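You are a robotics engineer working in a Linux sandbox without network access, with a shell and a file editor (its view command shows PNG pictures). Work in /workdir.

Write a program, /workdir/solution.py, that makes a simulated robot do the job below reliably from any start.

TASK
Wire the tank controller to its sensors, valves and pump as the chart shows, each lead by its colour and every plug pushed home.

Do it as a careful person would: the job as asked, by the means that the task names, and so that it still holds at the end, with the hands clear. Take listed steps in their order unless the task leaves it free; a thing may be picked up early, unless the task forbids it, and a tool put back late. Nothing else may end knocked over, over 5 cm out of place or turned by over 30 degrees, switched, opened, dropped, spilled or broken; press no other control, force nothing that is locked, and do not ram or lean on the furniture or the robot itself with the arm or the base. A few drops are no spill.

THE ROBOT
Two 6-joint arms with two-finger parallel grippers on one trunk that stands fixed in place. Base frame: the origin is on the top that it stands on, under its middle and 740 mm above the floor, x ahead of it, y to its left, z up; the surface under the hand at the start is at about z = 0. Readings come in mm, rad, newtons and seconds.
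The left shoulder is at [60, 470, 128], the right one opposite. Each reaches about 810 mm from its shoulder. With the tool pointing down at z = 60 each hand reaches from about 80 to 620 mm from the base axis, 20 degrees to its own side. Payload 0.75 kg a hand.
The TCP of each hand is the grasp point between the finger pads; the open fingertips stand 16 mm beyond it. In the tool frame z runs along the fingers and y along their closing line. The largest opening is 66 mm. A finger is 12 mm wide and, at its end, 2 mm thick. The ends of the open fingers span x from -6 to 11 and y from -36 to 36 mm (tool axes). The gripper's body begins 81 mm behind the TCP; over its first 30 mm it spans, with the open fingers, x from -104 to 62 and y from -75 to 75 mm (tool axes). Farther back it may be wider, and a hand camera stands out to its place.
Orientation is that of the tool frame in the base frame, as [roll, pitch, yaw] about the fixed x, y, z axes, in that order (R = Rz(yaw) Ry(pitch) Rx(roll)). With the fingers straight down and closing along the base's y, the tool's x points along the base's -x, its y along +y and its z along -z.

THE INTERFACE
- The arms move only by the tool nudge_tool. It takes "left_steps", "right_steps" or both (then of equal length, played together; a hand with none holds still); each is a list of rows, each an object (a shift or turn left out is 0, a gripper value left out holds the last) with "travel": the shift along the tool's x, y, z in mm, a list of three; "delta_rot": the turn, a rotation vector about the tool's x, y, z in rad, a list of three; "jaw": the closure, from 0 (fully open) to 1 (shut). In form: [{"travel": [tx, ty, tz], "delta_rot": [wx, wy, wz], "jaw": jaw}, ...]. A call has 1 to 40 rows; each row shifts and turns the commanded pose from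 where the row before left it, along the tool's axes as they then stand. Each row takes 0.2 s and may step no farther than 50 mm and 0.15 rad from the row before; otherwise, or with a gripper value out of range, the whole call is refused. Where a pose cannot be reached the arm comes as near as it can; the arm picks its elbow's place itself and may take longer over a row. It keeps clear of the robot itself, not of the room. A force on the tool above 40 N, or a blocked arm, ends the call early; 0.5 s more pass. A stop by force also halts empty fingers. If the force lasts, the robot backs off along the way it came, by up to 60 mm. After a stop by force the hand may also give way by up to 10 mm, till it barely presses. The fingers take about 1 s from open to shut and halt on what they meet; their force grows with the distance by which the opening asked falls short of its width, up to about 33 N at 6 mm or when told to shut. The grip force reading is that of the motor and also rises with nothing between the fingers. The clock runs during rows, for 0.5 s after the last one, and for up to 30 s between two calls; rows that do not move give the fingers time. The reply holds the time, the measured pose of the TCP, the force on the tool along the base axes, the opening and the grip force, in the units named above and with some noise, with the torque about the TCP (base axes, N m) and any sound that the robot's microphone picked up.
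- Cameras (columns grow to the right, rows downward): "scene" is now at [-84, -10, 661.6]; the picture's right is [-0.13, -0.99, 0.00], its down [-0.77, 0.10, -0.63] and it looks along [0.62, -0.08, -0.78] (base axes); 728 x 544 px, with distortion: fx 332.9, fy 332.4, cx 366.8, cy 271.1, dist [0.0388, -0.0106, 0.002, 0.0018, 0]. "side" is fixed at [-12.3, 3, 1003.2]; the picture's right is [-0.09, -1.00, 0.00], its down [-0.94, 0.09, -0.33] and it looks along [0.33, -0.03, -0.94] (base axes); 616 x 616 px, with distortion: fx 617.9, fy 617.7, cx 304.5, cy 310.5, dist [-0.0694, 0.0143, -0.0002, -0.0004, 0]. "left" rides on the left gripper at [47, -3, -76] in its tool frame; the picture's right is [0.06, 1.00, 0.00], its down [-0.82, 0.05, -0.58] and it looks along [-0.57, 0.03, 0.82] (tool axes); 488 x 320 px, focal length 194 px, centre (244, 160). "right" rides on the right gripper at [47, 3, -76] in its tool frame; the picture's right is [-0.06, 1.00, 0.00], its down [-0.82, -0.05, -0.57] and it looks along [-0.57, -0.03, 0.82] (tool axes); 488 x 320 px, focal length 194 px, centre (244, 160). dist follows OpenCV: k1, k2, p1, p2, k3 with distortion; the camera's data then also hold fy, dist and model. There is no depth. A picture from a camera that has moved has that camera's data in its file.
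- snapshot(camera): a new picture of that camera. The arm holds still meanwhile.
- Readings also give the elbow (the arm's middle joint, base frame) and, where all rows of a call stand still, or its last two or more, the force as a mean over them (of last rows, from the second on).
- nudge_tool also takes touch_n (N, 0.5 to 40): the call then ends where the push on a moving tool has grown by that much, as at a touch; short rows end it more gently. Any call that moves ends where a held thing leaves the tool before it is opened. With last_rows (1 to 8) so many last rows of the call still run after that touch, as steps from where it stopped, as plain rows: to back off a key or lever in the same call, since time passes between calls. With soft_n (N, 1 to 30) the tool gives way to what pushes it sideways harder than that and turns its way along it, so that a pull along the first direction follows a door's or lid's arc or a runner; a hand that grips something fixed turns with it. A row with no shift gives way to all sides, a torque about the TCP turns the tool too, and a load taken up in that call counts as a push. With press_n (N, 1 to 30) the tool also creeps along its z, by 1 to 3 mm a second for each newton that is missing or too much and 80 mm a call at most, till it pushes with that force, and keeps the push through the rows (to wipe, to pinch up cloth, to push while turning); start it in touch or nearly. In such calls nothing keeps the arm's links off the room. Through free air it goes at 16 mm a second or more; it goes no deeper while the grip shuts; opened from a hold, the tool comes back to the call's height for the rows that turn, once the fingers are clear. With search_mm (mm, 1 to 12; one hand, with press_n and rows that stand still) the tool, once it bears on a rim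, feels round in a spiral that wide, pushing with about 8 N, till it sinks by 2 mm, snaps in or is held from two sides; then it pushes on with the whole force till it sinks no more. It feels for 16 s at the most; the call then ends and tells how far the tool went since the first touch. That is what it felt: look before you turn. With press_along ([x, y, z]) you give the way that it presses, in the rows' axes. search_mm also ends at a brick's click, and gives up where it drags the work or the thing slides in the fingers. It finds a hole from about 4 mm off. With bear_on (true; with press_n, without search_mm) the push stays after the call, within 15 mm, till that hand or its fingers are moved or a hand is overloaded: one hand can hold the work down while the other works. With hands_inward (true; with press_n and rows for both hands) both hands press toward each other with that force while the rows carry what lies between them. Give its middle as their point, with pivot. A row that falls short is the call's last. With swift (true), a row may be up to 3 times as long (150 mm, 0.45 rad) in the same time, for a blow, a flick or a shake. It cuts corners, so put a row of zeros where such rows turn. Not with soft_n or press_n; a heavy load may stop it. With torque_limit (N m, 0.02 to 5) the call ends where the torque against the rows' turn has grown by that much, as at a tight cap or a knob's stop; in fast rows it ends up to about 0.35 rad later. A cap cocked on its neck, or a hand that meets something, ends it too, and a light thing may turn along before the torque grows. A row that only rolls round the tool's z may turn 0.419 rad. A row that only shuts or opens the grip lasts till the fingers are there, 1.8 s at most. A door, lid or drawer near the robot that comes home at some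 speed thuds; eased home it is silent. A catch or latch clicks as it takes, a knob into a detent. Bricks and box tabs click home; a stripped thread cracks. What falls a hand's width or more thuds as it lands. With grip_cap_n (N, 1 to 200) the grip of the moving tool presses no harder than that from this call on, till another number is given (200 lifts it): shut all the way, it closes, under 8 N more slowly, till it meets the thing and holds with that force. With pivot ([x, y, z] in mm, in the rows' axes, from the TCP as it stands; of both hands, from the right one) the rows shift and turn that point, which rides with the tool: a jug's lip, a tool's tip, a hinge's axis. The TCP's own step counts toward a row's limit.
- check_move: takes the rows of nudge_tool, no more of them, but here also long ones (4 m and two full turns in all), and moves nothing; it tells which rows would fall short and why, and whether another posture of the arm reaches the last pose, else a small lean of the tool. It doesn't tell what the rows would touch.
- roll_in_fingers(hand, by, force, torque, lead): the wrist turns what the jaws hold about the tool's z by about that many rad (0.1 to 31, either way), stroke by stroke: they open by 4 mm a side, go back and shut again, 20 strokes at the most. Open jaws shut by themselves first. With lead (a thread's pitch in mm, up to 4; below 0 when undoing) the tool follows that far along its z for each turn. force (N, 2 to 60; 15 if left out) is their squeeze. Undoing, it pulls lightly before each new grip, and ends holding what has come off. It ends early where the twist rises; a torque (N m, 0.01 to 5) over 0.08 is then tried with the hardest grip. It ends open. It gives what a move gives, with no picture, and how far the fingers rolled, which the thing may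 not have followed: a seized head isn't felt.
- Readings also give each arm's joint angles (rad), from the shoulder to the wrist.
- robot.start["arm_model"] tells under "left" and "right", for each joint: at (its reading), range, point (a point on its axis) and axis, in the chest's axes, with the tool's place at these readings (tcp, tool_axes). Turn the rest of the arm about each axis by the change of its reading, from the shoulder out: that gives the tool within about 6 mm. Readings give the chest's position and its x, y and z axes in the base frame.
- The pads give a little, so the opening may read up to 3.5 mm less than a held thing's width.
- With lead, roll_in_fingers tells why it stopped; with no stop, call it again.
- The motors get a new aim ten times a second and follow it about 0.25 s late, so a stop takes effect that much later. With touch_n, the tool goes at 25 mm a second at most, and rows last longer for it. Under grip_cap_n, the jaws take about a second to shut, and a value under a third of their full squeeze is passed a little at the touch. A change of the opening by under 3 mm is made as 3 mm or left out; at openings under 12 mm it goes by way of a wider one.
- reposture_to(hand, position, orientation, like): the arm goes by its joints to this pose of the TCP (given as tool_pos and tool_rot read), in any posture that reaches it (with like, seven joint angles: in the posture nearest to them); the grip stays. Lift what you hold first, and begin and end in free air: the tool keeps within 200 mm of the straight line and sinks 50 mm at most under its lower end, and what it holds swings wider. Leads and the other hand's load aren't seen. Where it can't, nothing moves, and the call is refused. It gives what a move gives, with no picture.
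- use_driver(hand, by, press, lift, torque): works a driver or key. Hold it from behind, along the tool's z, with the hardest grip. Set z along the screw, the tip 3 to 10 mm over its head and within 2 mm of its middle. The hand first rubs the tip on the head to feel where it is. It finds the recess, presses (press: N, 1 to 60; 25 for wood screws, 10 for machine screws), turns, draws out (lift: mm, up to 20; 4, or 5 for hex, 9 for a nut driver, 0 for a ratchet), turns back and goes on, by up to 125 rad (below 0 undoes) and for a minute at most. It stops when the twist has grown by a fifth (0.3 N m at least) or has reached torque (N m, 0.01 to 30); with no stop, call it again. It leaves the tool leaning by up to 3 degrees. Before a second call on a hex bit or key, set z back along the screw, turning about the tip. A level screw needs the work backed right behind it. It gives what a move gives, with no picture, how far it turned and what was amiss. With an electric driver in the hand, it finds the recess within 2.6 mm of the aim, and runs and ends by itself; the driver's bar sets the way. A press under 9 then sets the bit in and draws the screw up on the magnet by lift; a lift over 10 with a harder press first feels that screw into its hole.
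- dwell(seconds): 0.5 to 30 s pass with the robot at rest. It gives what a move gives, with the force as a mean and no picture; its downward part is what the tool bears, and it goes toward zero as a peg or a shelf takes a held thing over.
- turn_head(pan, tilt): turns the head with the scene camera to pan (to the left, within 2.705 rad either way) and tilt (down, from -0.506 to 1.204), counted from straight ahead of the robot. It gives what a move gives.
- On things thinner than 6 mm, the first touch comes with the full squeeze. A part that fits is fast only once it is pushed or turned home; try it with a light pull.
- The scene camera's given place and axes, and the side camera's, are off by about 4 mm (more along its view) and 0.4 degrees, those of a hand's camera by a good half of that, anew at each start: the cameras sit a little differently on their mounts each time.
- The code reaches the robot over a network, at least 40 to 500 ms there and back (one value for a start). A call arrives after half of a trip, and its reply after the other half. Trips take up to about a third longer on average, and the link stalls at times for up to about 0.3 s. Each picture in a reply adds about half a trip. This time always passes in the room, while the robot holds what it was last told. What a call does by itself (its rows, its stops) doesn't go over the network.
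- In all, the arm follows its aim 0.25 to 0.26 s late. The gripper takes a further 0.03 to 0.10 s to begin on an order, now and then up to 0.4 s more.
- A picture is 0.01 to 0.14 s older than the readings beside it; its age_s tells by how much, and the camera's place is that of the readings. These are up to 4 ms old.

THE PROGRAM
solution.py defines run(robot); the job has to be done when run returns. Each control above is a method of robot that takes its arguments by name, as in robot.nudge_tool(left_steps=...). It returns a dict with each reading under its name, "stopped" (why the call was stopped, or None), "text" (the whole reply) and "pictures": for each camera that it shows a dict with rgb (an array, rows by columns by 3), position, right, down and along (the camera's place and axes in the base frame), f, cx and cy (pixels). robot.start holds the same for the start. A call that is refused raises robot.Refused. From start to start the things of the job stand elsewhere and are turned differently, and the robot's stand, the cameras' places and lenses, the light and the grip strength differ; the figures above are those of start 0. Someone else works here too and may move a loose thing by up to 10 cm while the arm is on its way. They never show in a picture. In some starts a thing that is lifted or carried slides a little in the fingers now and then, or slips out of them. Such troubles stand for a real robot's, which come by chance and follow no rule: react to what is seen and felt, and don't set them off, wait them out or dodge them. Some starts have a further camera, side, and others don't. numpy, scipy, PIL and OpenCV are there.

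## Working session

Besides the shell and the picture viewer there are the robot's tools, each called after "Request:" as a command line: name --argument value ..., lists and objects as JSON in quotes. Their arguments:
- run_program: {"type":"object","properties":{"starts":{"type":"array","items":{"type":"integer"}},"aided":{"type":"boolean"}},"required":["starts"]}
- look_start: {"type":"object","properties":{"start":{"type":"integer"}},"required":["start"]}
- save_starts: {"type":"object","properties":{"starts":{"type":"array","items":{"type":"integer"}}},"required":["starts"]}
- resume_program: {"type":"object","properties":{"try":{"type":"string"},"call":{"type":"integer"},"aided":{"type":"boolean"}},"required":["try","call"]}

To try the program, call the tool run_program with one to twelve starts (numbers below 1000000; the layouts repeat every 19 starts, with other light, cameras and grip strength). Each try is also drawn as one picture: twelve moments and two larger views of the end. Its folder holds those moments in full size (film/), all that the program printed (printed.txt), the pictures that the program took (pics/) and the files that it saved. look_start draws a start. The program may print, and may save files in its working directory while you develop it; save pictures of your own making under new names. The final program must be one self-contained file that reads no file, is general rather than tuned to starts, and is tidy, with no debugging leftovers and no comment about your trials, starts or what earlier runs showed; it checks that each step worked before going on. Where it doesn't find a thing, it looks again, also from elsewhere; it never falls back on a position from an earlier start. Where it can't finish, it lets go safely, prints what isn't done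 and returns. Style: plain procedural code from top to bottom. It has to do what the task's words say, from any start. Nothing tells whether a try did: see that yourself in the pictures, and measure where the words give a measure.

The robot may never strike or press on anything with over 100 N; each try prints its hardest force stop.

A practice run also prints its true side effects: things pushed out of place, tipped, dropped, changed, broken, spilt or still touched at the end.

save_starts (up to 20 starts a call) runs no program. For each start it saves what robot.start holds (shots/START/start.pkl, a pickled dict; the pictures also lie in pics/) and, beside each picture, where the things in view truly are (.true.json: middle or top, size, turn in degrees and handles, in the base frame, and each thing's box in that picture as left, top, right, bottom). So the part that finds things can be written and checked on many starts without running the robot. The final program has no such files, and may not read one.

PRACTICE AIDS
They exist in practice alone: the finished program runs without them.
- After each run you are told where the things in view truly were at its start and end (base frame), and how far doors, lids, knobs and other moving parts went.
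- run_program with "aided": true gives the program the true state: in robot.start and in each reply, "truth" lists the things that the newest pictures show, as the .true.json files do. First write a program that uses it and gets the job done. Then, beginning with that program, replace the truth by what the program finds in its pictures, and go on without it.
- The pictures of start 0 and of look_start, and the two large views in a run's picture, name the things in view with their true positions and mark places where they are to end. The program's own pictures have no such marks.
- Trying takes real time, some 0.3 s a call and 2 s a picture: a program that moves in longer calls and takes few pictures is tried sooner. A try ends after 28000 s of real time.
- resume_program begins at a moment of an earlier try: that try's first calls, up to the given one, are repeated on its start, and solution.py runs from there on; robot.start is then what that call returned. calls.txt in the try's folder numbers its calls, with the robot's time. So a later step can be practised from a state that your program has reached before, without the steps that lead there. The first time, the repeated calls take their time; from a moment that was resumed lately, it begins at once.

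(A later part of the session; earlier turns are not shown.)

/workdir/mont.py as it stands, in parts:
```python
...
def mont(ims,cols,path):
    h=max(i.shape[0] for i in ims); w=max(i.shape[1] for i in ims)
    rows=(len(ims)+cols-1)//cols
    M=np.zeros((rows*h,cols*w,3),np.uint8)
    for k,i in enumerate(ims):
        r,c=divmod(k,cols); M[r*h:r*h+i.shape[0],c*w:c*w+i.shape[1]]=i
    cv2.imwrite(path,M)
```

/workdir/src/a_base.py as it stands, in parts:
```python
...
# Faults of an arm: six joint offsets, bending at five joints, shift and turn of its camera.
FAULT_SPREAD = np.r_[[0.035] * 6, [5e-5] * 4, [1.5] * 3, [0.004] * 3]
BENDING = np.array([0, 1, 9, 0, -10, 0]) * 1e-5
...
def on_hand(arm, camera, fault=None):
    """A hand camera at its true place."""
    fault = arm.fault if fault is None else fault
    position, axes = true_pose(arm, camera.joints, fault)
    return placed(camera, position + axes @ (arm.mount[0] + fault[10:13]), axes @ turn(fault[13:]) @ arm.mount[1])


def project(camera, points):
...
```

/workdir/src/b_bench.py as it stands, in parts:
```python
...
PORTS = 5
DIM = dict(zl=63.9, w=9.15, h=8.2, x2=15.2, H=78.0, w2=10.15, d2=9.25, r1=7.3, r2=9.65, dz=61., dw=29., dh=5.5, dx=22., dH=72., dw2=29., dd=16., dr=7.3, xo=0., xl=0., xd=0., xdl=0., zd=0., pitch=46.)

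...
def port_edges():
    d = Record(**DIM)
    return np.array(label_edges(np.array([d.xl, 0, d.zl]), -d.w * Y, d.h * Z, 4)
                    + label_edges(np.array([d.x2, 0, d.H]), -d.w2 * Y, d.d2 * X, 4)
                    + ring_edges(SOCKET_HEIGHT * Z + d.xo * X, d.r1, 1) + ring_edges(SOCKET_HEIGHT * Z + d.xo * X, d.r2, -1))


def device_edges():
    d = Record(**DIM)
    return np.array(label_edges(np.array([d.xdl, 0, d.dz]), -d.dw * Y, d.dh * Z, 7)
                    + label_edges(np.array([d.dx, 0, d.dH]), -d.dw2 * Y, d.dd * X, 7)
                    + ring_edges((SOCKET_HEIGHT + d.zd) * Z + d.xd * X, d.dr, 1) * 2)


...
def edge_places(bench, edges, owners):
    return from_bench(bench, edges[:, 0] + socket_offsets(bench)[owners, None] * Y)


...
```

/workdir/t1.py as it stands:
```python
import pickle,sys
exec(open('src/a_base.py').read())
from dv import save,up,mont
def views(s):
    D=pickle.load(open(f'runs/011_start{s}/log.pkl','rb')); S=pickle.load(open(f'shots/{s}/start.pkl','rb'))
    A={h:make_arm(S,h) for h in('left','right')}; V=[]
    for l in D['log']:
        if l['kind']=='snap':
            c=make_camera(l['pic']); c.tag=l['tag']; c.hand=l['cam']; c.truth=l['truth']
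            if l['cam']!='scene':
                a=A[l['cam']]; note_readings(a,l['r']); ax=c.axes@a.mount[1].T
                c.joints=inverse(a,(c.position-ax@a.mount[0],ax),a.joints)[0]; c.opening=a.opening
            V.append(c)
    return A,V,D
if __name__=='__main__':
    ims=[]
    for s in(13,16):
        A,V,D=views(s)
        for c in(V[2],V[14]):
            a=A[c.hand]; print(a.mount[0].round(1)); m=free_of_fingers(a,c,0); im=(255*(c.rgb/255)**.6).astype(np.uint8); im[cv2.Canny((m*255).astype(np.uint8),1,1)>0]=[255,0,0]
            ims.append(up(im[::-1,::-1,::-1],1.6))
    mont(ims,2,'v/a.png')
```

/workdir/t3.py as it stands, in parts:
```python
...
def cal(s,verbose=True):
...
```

View /workdir/v/a.png

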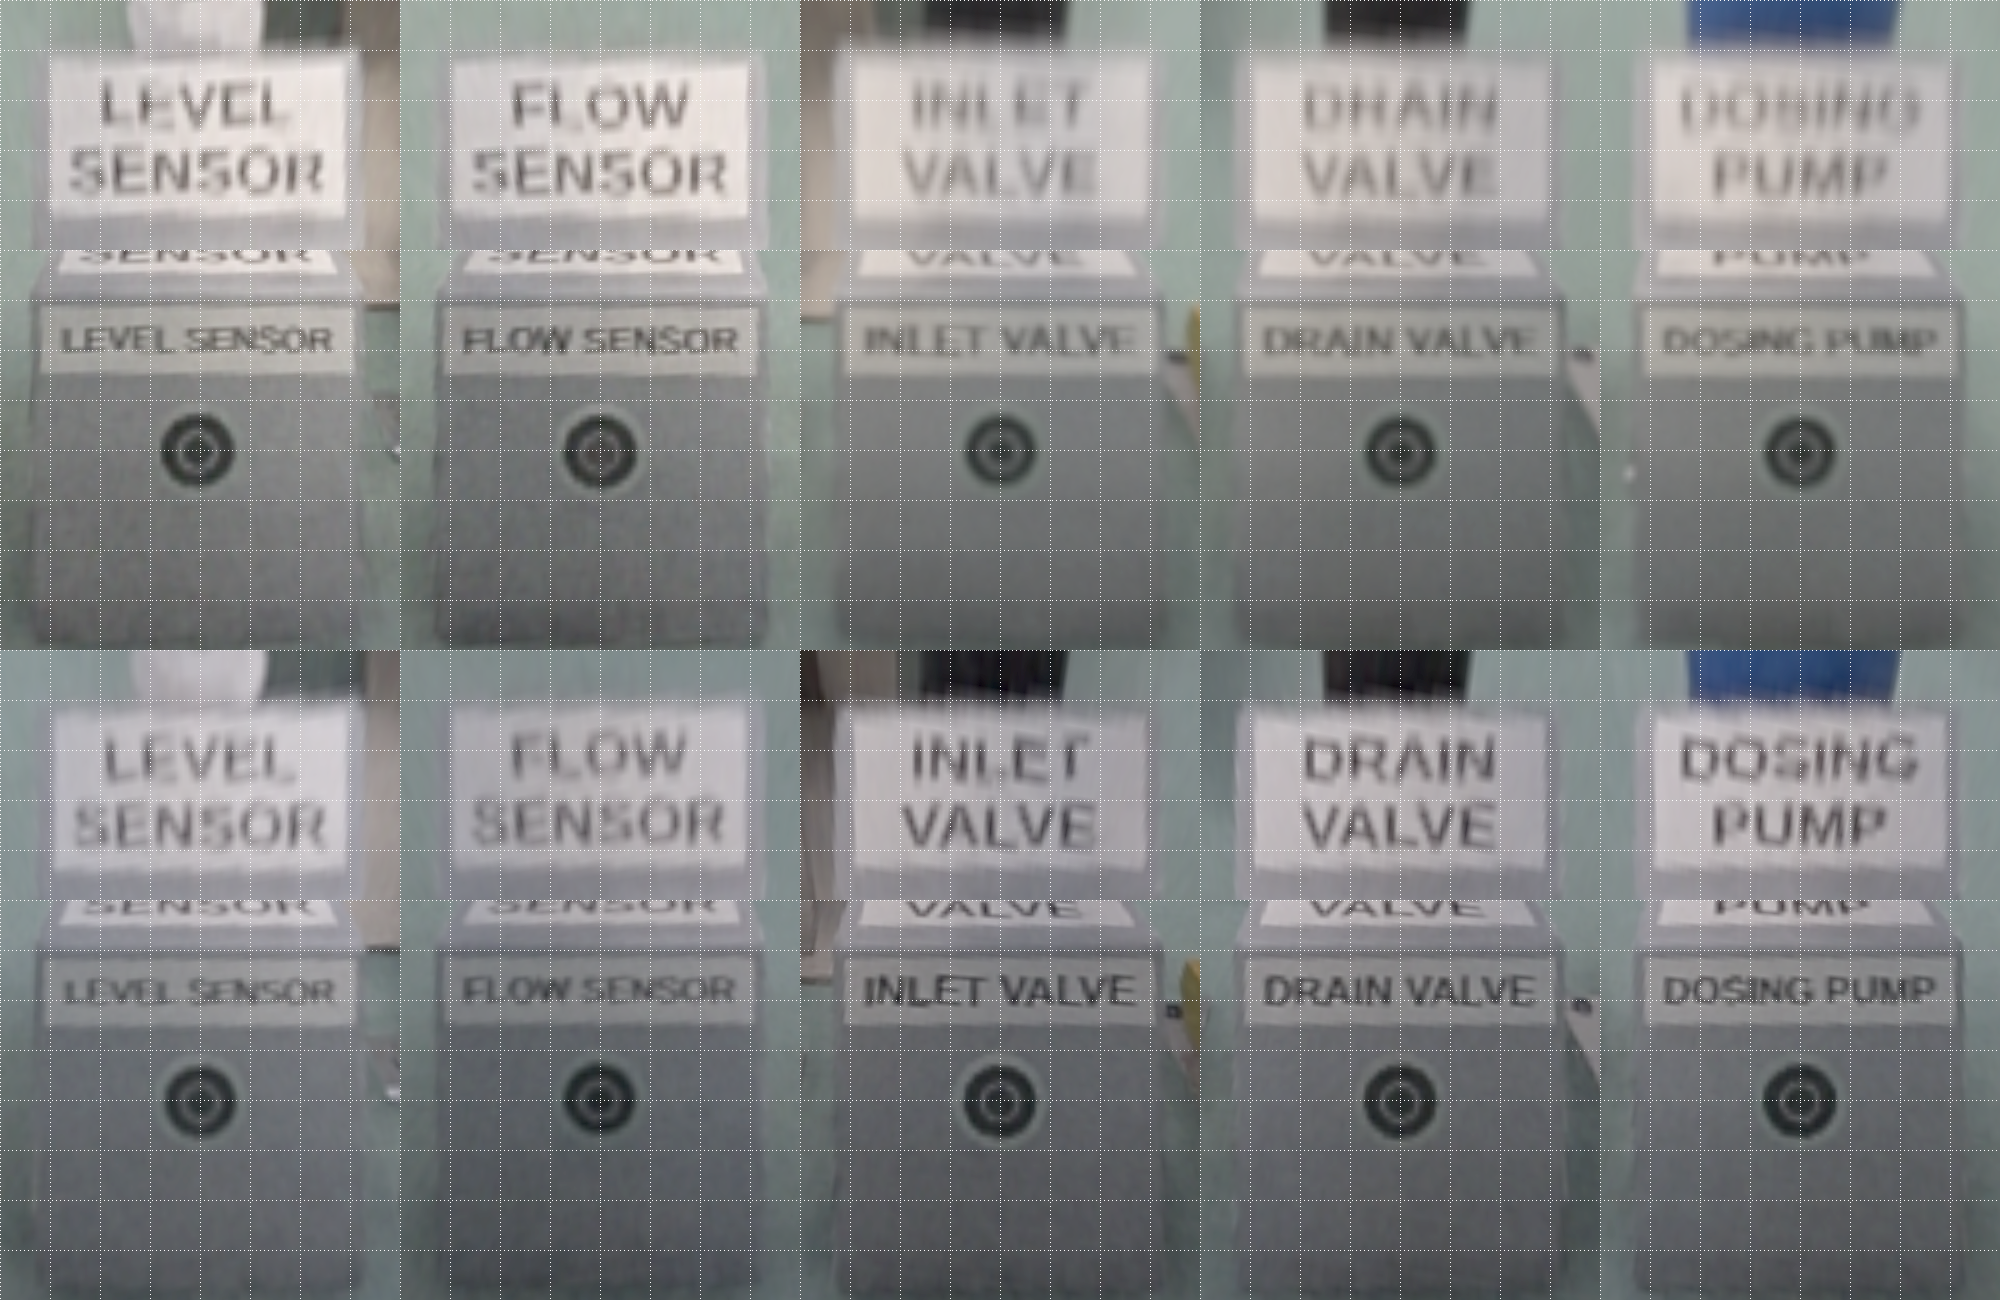

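```bash
cd /workdir; sed -i 's/dz=61., dw=29., dh=5.5, dx=22., dH=72., dw2=29., dd=16./dz=62., dw=31., dh=7., dx=22.5, dH=72., dw2=29.5, dd=15.5/' src/b_bench.py; sed -i 's/^BENDING = .*/BENDING = np.zeros(6)/' src/a_base.py
cat > t4.py <<'E'
import t3
from t3 import *
from scipy.sparse import lil_matrix
R={s:cal(s,False) for s in(3,11,12,13,16)}
keys=list(DIM); d0=np.array([DIM[k] for k in keys])
def base(d):
    DIM.update(zip(keys,d)); return np.concatenate([port_edges(),device_edges()])
E0=base(d0); G=np.array([(base(d0+np.eye(len(keys))[i])-E0)[:,0] for i in range(len(keys))]); base(d0); npt=len(port_edges())
AR=[(s,h,*R[s][h]) for s in R for h in R[s]]
for s,h,a,job in AR:
    for c,m in a.views:
        D=abs(m.edges[:,None]-E0[None]).sum((2,3))+100*((np.arange(len(E0))>=npt)[None]!=(m.owners>=5)[:,None]); m.idx=D.argmin(1)
def fit(flex=5e-5,fixed=('xo',)):
    sd=np.array([1e-4 if k in fixed else 2 for k in keys]); sp=np.r_[[.035]*6,[flex]*4,[2.4]*3,[.004]*3,5,5,.02,[.01]*5]
    def one(i,v,d,raw=False):
        s,h,a,job=AR[i]; P=E0[:,0]+np.tensordot(d-d0,G,1); DIM['pitch']=d[-1]; o=[]
        for c,m in a.views:
            e=m.edges.copy(); e[:,0]=P[m.idx]; r=((project(on_hand(a,c,v[:16]),edge_places(v[16:],e,m.owners))-m.pixels)*m.normals).sum(1)
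            o.append(r if raw else r*10/np.sqrt(len(r)+40))
        if raw: return o
        return np.r_[np.concatenate(o),(v-np.r_[np.zeros(16),job.bench_expected[:3],320,200,-200,-300,-400])/sp]
    V=[np.r_[a.fault[:6],0,0,0,0,a.fault[10:],job.bench[:3],320,200,-200,-300,-400] for s,h,a,job in AR]; d=d0.copy(); n=24
    for it in range(4):
        H=np.zeros((n*len(AR)+len(d),)*2); g=np.zeros(len(H)); cost=0
        for i in range(len(AR)):
            r=one(i,V[i],d); cost+=r@r
            J=np.array([(one(i,V[i]+np.eye(n)[k]*sp*1e-3,d)-r)/1e-3 for k in range(n)]+[(one(i,V[i],d+np.eye(len(d))[k]*sd*1e-3)-r)/1e-3 for k in range(len(d))]).T
            ix=np.r_[i*n:(i+1)*n,n*len(AR):len(H)]; H[np.ix_(ix,ix)]+=J.T@J; g[ix]+=J.T@r
        H[-len(d):,-len(d):]+=np.eye(len(d)); g[-len(d):]+=(d-d0)/sd
        st=-np.linalg.solve(H,g)
        for i in range(len(AR)): V[i]=V[i]+st[i*n:(i+1)*n]*sp
        d=d+st[-len(d):]*sd
    print('cost',cost,{k:round(float(x),2) for k,x in zip(keys,d)})
    for i,(s,h,a,job) in enumerate(AR):
        v=V[i]; print(s,h[0],np.degrees(v[:6]),v[6:10]*1e5,v[10:13],np.degrees(v[13:16]),v[16:18],np.degrees(v[18]).round(2),'res',np.array([np.sqrt(np.mean(r**2)) for r in one(i,v,d,True)]))
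fit(); fit(1e-8)
E
python t4.py
```

```text
cost 1419.57533425176 {'zl': 64.0, 'w': 9.2, 'h': 8.28, 'x2': 14.98, 'H': 78.41, 'w2': 10.23, 'd2': 9.43, 'r1': 7.18, 'r2': 9.77, 'dz': 61.91, 'dw': 31.21, 'dh': 6.53, 'dx': 21.48, 'dH': 72.59, 'dw2': 29.2, 'dd': 15.79, 'dr': 7.34, 'xo': 0.0, 'xl': -0.21, 'xd': -0.01, 'xdl': -0.13, 'zd': -0.09, 'pitch': 46.02}
3 l [ 0.03 -0.2  -0.25 -0.55  0.89 -1.48] [-0.52 -2.45 -4.65  3.29] [-2.56  2.37  0.52] [-0.   -0.24  0.  ] [417.21 -67.75] -0.01 res [0.27 0.26 0.29 0.27 0.23 0.19 0.34 0.31 1.23]
3 r [-0.39 -0.28  0.16  3.14 -0.76  5.28] [-0.14  0.58 -8.79  0.87] [-2.74 -1.01  4.47] [-0.06 -0.29  0.08] [418.67 -64.54] 0.63 res [0.18 0.37 0.4  0.26 0.23 0.22 0.28 0.61 0.24 1.25 0.71 0.25 0.28]
11 l [ 1.17 -0.27  0.84 -3.09 -2.24 -3.46] [-1.5   1.54 11.54  4.36] [-3.76  0.74 -1.24] [-0.26 -0.03  0.04] [372.73 -18.43] -0.14 res [0.78 0.29 0.29 0.31 0.39 0.27 0.26 0.34 0.56 0.87]
11 r [-1.04  0.01 -0.08  1.6   3.97  0.38] [0.13 0.09 0.46 6.16] [-1.29 -0.85  3.48] [-0.34 -0.09  0.01] [363.19 -21.78] -0.84 res [0.31 0.24 0.21 0.39 0.27 0.24 0.2  0.27 1.18 0.61 0.26 0.43]
12 l [ 0.41 -0.49  0.61 -1.3   1.78  1.22] [-0.66 -0.47  9.37  4.24] [-0.8   2.07  2.23] [-0.19 -0.17 -0.03] [410.05  31.27] 0.03 res [0.28 0.3  0.29 0.25 0.21 0.2  0.28 0.26 0.6 ]
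12 r [ 0.48  0.04  0.05 -0.9  -0.03  1.81] [-0.01 -0.35 -2.44  0.7 ] [ 3.07 -1.35  0.09] [-0.26 -0.14  0.04] [418.28  30.66] 0.26 res [0.24 0.3  0.25 0.14 0.21 0.26 0.21 0.16 0.23 1.22 0.62 0.18 0.21]
13 l [ 0.04 -0.08  0.15  0.38  0.7  -0.61] [-0.64  0.9   7.99  0.77] [-0.01 -1.07 -2.61] [-0.03 -0.16  0.02] [416.77  28.04] -0.13 res [0.21 0.24 0.23 0.15 0.2  0.19 0.2  0.22 0.54]
13 r [ 0.43 -0.03 -0.19  1.07  0.54 -2.56] [ 0.28  0.75 -6.06  0.71] [1.42 1.91 0.51] [-0.28  0.03 -0.05] [412.5   36.26] 0.92 res [0.38 0.35 0.36 0.31 0.38 0.38 0.31 0.29 0.32 1.31 0.48 0.29 0.27]
16 l [ 0.13 -0.26 -0.05  0.42  1.27  2.63] [ 0.59  0.6  -1.85  2.03] [-1.81  0.13  0.24] [ 0.03  0.15 -0.03] [366.22  78.17] -0.25 res [0.23 0.24 0.3  0.3  0.28 0.27 0.25 0.29 0.5 ]
16 r [-0.62  0.1   0.18  2.09  1.22  1.39] [-0.42  0.38  0.56  2.76] [-0.51 -0.1   2.72] [-0.29 -0.24  0.02] [364.79  82.18] -0.0 res [0.18 0.23 0.25 0.18 0.22 0.21 0.16 0.23 0.22 1.07 0.76 0.19 0.28]
cost 1534.8491716630263 {'zl': 63.99, 'w': 9.2, 'h': 8.29, 'x2': 14.96, 'H': 78.45, 'w2': 10.23, 'd2': 9.44, 'r1': 7.18, 'r2': 9.77, 'dz': 61.91, 'dw': 31.19, 'dh': 6.53, 'dx': 21.57, 'dH': 72.54, 'dw2': 29.21, 'dd': 15.78, 'dr': 7.34, 'xo': 0.0, 'xl': -0.21, 'xd': -0.0, 'xdl': -0.13, 'zd': -0.08, 'pitch': 46.03}
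3 l [ 0.    0.09 -0.01 -0.48  0.96 -1.5 ] [-0. -0. -0.  0.] [-2.57  2.11  0.07] [ 0.05 -0.21  0.  ] [417.41 -68.23] 0.04 res [0.3  0.28 0.27 0.26 0.25 0.23 0.39 0.35 1.24]
3 r [-0.41 -0.21  0.04  3.2  -0.83  5.29] [-0.  0. -0.  0.] [-2.84 -0.85  4.26] [-0.01 -0.23  0.07] [418.96 -64.28] 0.65 res [0.19 0.5  0.5  0.29 0.22 0.26 0.3  0.6  0.27 1.28 0.71 0.27 0.3 ]
11 l [ 1.2   0.29  0.26 -3.13 -2.02 -3.5 ] [-0.  0.  0.  0.] [-3.28  1.34 -0.56] [-0.04 -0.3   0.04] [373.04 -18.99] -0.12 res [0.86 0.26 0.34 0.47 0.4  0.26 0.34 0.4  0.73 0.88]
11 r [-1.03 -0.09 -0.08  1.62  3.9   0.35] [ 0. -0. -0.  0.] [-1.32 -0.61  3.9 ] [-0.27 -0.1   0.01] [363.37 -21.48] -0.85 res [0.32 0.26 0.22 0.4  0.25 0.24 0.22 0.26 1.2  0.62 0.26 0.46]
12 l [ 0.41 -0.27  0.53 -1.29  1.92  1.16] [-0. -0.  0.  0.] [-0.53  2.11  2.73] [-0.08 -0.35 -0.03] [410.21  30.92] 0.07 res [0.36 0.25 0.33 0.34 0.24 0.26 0.28 0.3  0.66]
12 r [ 0.47  0.06  0.09 -0.87 -0.05  1.8 ] [ 0. -0. -0.  0.] [ 3.05 -1.28 -0.03] [-0.25 -0.11  0.03] [418.34  30.76] 0.26 res [0.23 0.31 0.26 0.13 0.22 0.27 0.21 0.17 0.22 1.23 0.61 0.19 0.2 ]
13 l [ 0.05  0.13 -0.11  0.36  0.82 -0.62] [-0.  0.  0. -0.] [ 0.31 -0.75 -2.24] [ 0.08 -0.34  0.01] [416.79  27.94] -0.1 res [0.24 0.21 0.27 0.26 0.2  0.25 0.22 0.25 0.59]
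13 r [ 0.42 -0.15 -0.25  1.12  0.45 -2.55] [ 0.  0. -0.  0.] [1.4  2.04 0.43] [-0.23  0.11 -0.05] [412.55  36.31] 0.92 res [0.36 0.43 0.41 0.32 0.38 0.39 0.32 0.29 0.34 1.35 0.46 0.28 0.25]
16 l [ 0.13 -0.5  -0.03  0.42  1.15  2.63] [ 0.  0. -0.  0.] [-1.9   0.06  0.4 ] [-0.05  0.19 -0.03] [366.17  78.32] -0.27 res [0.23 0.28 0.31 0.32 0.28 0.27 0.22 0.28 0.5 ]
16 r [-0.61  0.26  0.03  2.11  1.24  1.37] [-0.  0.  0.  0.] [-0.45 -0.1   2.89] [-0.29 -0.29  0.02] [364.95  82.5 ] -0.02 res [0.21 0.24 0.25 0.17 0.25 0.19 0.19 0.26 0.23 1.06 0.76 0.2  0.27]
```

```bash
cd /workdir; python - <<'E'
import re
s=open('src/b_bench.py').read()
s=re.sub(r"DIM = dict\(.*\)","DIM = dict(zl=64., w=9.2, h=8.3, x2=15., H=78.4, w2=10.2, d2=9.4, r1=7.2, r2=9.75, dz=61.9, dw=31.2, dh=6.6, dx=21.5, dH=72.5, dw2=29.2, dd=15.8, dr=7.3, xo=0., xl=-.2, xd=0., xdl=-.2, zd=0., pitch=46.)",s)
open('src/b_bench.py','w').write(s)
s=open('src/a_base.py').read().replace("[5e-5] * 4, [1.5] * 3","[1e-5] * 4, [2.4] * 3"); open('src/a_base.py','w').write(s)
E
cat > t5.py <<'E'
from t3 import *
ims=[]
for s in(13,11):
  R=cal(s)
  for h in R:
    a,job=R[h]
    for c,m in a.views:
        if c.tag=='side':
            k=4; im=up((255*(c.rgb/255)**.6).astype(np.uint8),k); p=project(on_hand(a,c),edge_places(job.bench,m.edges,m.owners))
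            for u,v in zip(p,m.pixels):
                cv2.circle(im,tuple(((u+.5)*k).astype(int)),2,(255,0,0),-1); cv2.circle(im,tuple(((v+.5)*k).astype(int)),2,(0,0,255),-1)
            x,y=(np.median(p,0)*k).astype(int); ims.append(np.pad(im,((400,400),(400,400),(0,0)))[y+100:y+700,x+100:x+700][::-1,::-1,::-1])
mont(ims[:6],3,'v/a.png')
E
python t5.py
```

```text
13 left  380/0.86 221/0.98 272/1.00 157/1.00 261/1.00 205/0.97 72/1.00 72/1.00 3/1.00 46/0.90 30/1.00 1.6s
    [0.27 0.49 0.25 0.18 0.2  0.21 0.22 0.17 1.11] [ 416.82   28.3    -0.    319.91  199.57 -199.95 -297.82 -395.  ]
    [ 0.05 -0.24  0.05  0.22  0.68 -0.58] [-1.09 -0.24  0.25  0.1 ] [-0.01 -1.32 -2.5 ] [-0.03 -0.23  0.02]
13 right  367/0.84 235/0.98 285/1.00 167/1.00 249/0.98 298/0.91 72/1.00 72/1.00 76/1.00 48/0.89 51/0.91 422/0.99 217/0.97 2.6s
    [0.38 0.4  0.39 0.29 0.39 0.4  0.3  0.29 0.33 1.28 0.49 0.31 0.26] [ 412.53   36.23    0.02  319.03  199.53 -199.81 -299.74 -399.94]
    [ 0.41  0.1  -0.37  1.12  0.56 -2.59] [ 0.45  0.17 -1.05  0.41] [1.3  1.81 0.17] [-0.32  0.08 -0.05]
11 left  239/0.51 248/1.00 294/1.00 154/1.00 181/1.00 253/0.90 69/1.00 66/1.00 15/1.00 52/0.96 34/1.00 1.8s
    [1.16 0.31 0.43 0.37 0.4  0.29 0.27 0.26 0.65 0.94] [ 372.38  -18.1    -0.    319.66  199.85 -201.15 -303.47 -400.  ]
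    [ 1.24 -0.55  0.83 -3.15 -2.3  -3.48] [-1.8   0.3   1.59  0.12] [-3.58  0.81 -0.2 ] [-0.29 -0.18  0.04]
11 right  177/0.39 184/0.98 233/1.00 134/1.00 218/1.00 229/0.99 74/0.99 75/0.97 72/1.00 48/0.84 46/0.96 374/0.98 101/0.94 2.4s
    [0.3  0.24 0.24 0.41 0.27 0.23 0.21 0.29 1.23 0.61 0.26 0.45] [ 363.67  -21.2    -0.01  320.    198.04 -200.09 -300.16 -400.35]
    [-1.04  0.06 -0.17  1.59  3.92  0.34] [ 0.3  -0.01 -0.25  0.65] [-1.35 -0.63  3.81] [-0.28 -0.1   0.01]
```

View /workdir/v/a.png

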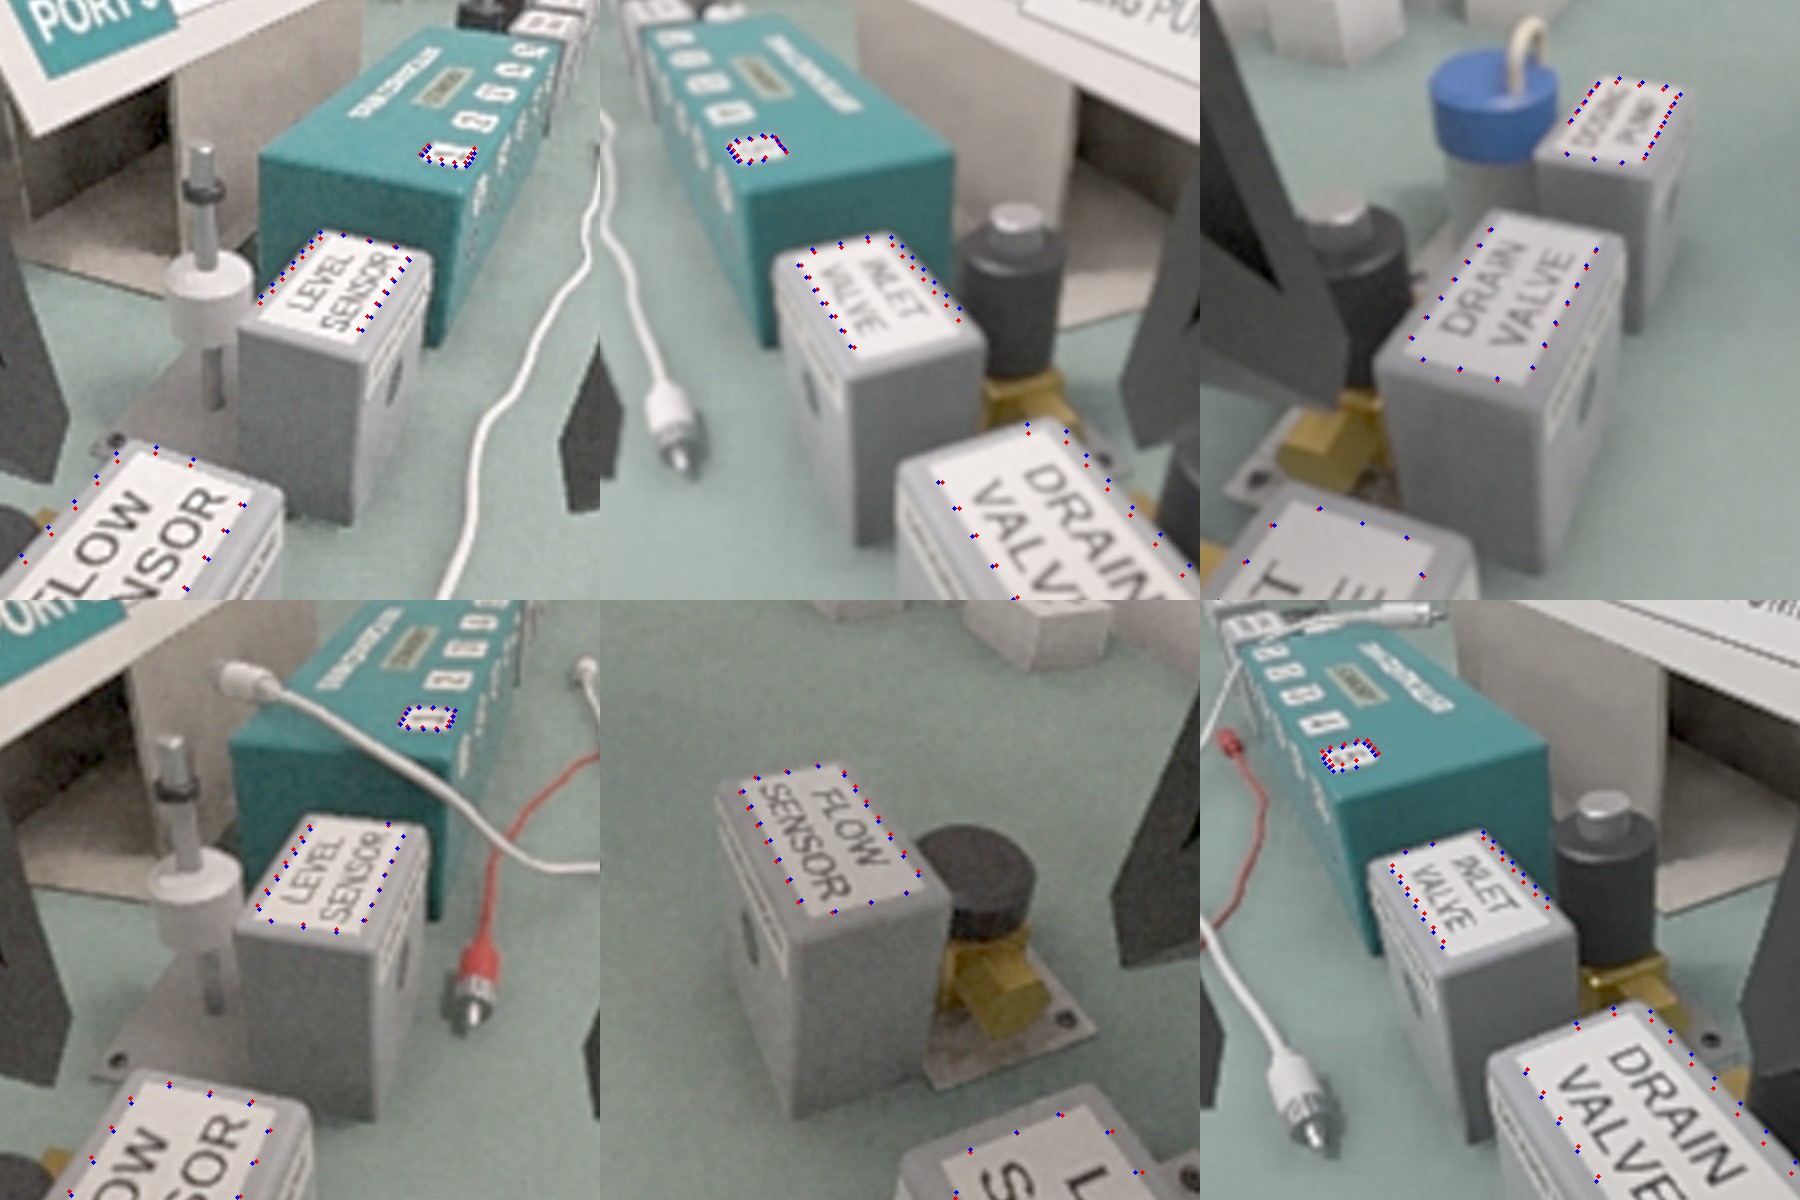

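```bash
cd /workdir; ls; ls runs | tail -20; cat src/a_base.py
```

```text
__pycache__
cal.pkl
dv.py
edge.py
ex.py
ex2.py
fit0.py
fit1.pkl
fit1.py
fit2.py
fit3.py
fit4.py
fit5.py
kin.py
mont.py
pics
pl.py
runs
shots
solution.py
src
start0
sv.py
t1.py
t2.py
t3.py
t4.py
t5.py
v
002_start0
003_start0
004_start0
005_start0
006_start0
007_start0
008_start0
009_start0
010_start0
011_start10
011_start11
011_start12
011_start13
011_start16
011_start3
012_start11
013_start0
014_start13
from types import SimpleNamespace as Record

import cv2
import numpy as np
from scipy.ndimage import map_coordinates
from scipy.optimize import least_squares, linear_sum_assignment
from scipy.spatial.transform import Rotation

X, Y, Z = np.eye(3)


class Trouble(Exception):
    """A step did not work out."""


# ---------------------------------------------------------------- geometry

def unit(v):
    return v / np.linalg.norm(v, axis=-1, keepdims=True)


def turn(vector):
    """Rotation matrix of a rotation vector."""
    return cv2.Rodrigues(np.asarray(vector, float))[0]


def turn_vector(matrix):
    return Rotation.from_matrix(matrix).as_rotvec()


def tool_axes(heading, lean, roll=0.0):
    """Fingers down with the tool's -x toward heading, leaning back and rolled about that heading."""
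    return turn(Z * heading) @ turn(X * roll) @ turn(-Y * lean) @ np.diag([-1.0, 1.0, -1.0])


def blend(a, b, share):
    """The pose part of the way from pose a to pose b."""
    return a[0] + share * (b[0] - a[0]), a[1] @ turn(share * turn_vector(a[1].T @ b[1]))


# ---------------------------------------------------------------- arm model

JOINTS = [0, 1, 3, 4, 5, 6]


def make_arm(start, name):
    model = start["arm_model"][name]
    chest = np.array(start["chest position"]).round()
    arm = Record(
        name=name, side=1 if name == "left" else -1,
        zero=np.array(model["at"])[JOINTS], limits=np.array(model["range"])[JOINTS],
        points=np.array(model["point"])[JOINTS] + chest, axes=unit(np.array(model["axis"])[JOINTS]),
        tcp=np.array(model["tcp"]) + chest, tool=Rotation.from_matrix(np.array(model["tool_axes"]).T).as_matrix(),
        fault=np.zeros(len(FAULT_SPREAD)), drag=np.zeros((2, 6)), command=None, views=[], holding=None)
    note_readings(arm, start)
    camera = make_camera(start["pictures"][name])
    position, axes = arm.read
    arm.mount = (axes.T @ (camera.position - position), axes.T @ camera.axes)
    return arm


def note_readings(arm, reply):
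    arm.read = (np.array(reply[arm.name + "_tool_pos"], float),
                Rotation.from_euler("xyz", reply[arm.name + "_tool_rot"]).as_matrix())
    arm.joints = inverse(arm, arm.read, np.array(reply[arm.name + "_joint angles"])[JOINTS])[0]
    arm.opening = reply[arm.name + "_grip_width"]
    arm.force = np.array(reply[arm.name + "_force"])


def forward(arm, joints):
    """TCP position, tool axes and Jacobian at these joint angles."""
    rotation, shift = np.eye(3), np.zeros(3)
    axes, points = np.empty((6, 3)), np.empty((6, 3))
    for j in range(6):
        axes[j], points[j] = rotation @ arm.axes[j], rotation @ arm.points[j] + shift
        rotation = rotation @ turn(arm.axes[j] * (joints[j] - arm.zero[j]))
        shift = points[j] - rotation @ arm.points[j]
    position = rotation @ arm.tcp + shift
    return position, rotation @ arm.tool, np.vstack([np.cross(axes, position - points).T, axes.T])


def inverse(arm, pose, joints):
    """Joint angles for a pose, searched from the given ones, and whether they reach it."""
    joints = np.array(joints, float)
    for _ in range(40):
        position, axes, jacobian = forward(arm, joints)
        step = np.linalg.solve(jacobian, np.r_[pose[0] - position, turn_vector(pose[1] @ axes.T)])
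        size = np.abs(step).max()
        joints += step * min(1.0, 0.35 / max(size, 1e-9))
        if size < 1e-4:
            return joints, True
    return joints, False


def levers(arm, joints):
    """How far each joint lifts the weight of the hand, in mm per rad."""
    _, axes, jacobian = forward(arm, joints)
    return jacobian[2] + np.cross(jacobian[3:].T, -150 * axes[:, 2])[:, 2]


# Faults of an arm: six joint offsets, bending at five joints, shift and turn of its camera.
FAULT_SPREAD = np.r_[[0.035] * 6, [1e-5] * 4, [2.4] * 3, [0.004] * 3]
BENDING = np.zeros(6)


def joint_error(arm, joints, fault=None):
    """True minus read joint angles."""
    fault = arm.fault if fault is None else fault
    return fault[:6] + levers(arm, joints) * (BENDING + np.r_[0, fault[6:10], 0])


def true_pose(arm, joints=None, fault=None):
    joints = arm.joints if joints is None else joints
    return forward(arm, joints + joint_error(arm, joints, fault))[:2]


# ---------------------------------------------------------------- cameras

def make_camera(picture):
    axes = Rotation.from_matrix(np.array([picture["right"], picture["down"], picture["along"]]).T).as_matrix()
    return Record(position=np.array(picture["position"], float), axes=axes, rgb=np.asarray(picture["rgb"]),
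                  focal=np.array([picture["f"], picture.get("fy", picture["f"])]),
                  centre=np.array([picture["cx"], picture["cy"]]), dist=picture.get("dist"))


def placed(camera, position, axes):
    return Record(**{**vars(camera), "position": position, "axes": axes})


def nudged(camera, change):
    """The camera shifted by change[:3] and turned by change[3:6]."""
    return placed(camera, camera.position + change[:3], turn(change[3:6]) @ camera.axes)


def on_hand(arm, camera, fault=None):
    """A hand camera at its true place."""
    fault = arm.fault if fault is None else fault
    position, axes = true_pose(arm, camera.joints, fault)
    return placed(camera, position + axes @ (arm.mount[0] + fault[10:13]), axes @ turn(fault[13:]) @ arm.mount[1])


def project(camera, points):
    local = (points - camera.position) @ camera.axes
    flat = local[..., :2] / np.maximum(local[..., 2:], 1.0)
    if camera.dist is not None:
        k1, k2, p1, p2, k3 = camera.dist
        x, y = np.clip(flat[..., 0], -1.6, 1.6), np.clip(flat[..., 1], -1.6, 1.6)
        r = x * x + y * y
        gain = 1 + r * (k1 + r * (k2 + r * k3))
        flat = np.stack([x * gain + 2 * p1 * x * y + p2 * (r + 2 * x * x),
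                         y * gain + p1 * (r + 2 * y * y) + 2 * p2 * x * y], -1)
    return flat * camera.focal + camera.centre


def rectify(camera, image, origin, across, down, size):
    """The image on a plane: pixel (column, row) shows origin + column * across + row * down."""
    columns, rows = np.meshgrid(np.arange(size[0]), np.arange(size[1]))
    pixels = project(camera, origin + columns[..., None] * across + rows[..., None] * down)
    return cv2.remap(image, pixels.astype(np.float32), None, cv2.INTER_LINEAR)


def sample(image, pixels):
    return map_coordinates(image, [pixels[..., 1], pixels[..., 0]], order=1, cval=0.0)


def finger_corners(opening, side):
    """Corners of one finger in the tool frame."""
    return np.array([[x, side * (opening / 2 + y), z]
                     for z, xs, ys in ((16, (-4, 9), (0, 2)), (-38, (-23, 25), (4, 24)), (-55, (-30, 30), (5, 27)))
                     for x in xs for y in ys], float)


def free_of_fingers(arm, camera, margin=5):
    """1 where the fingers do not hide the view."""
    own = placed(camera, arm.mount[0] + arm.fault[10:13], arm.mount[1])
    mask = np.ones(camera.rgb.shape[:2], np.uint8)
    for side in (1, -1):
        cv2.fillConvexPoly(mask, cv2.convexHull(project(own, finger_corners(camera.opening, side)).astype(np.int32)), 0)
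    return cv2.erode(mask, np.ones((2 * margin + 1,) * 2), borderValue=0).astype(np.float32)
```

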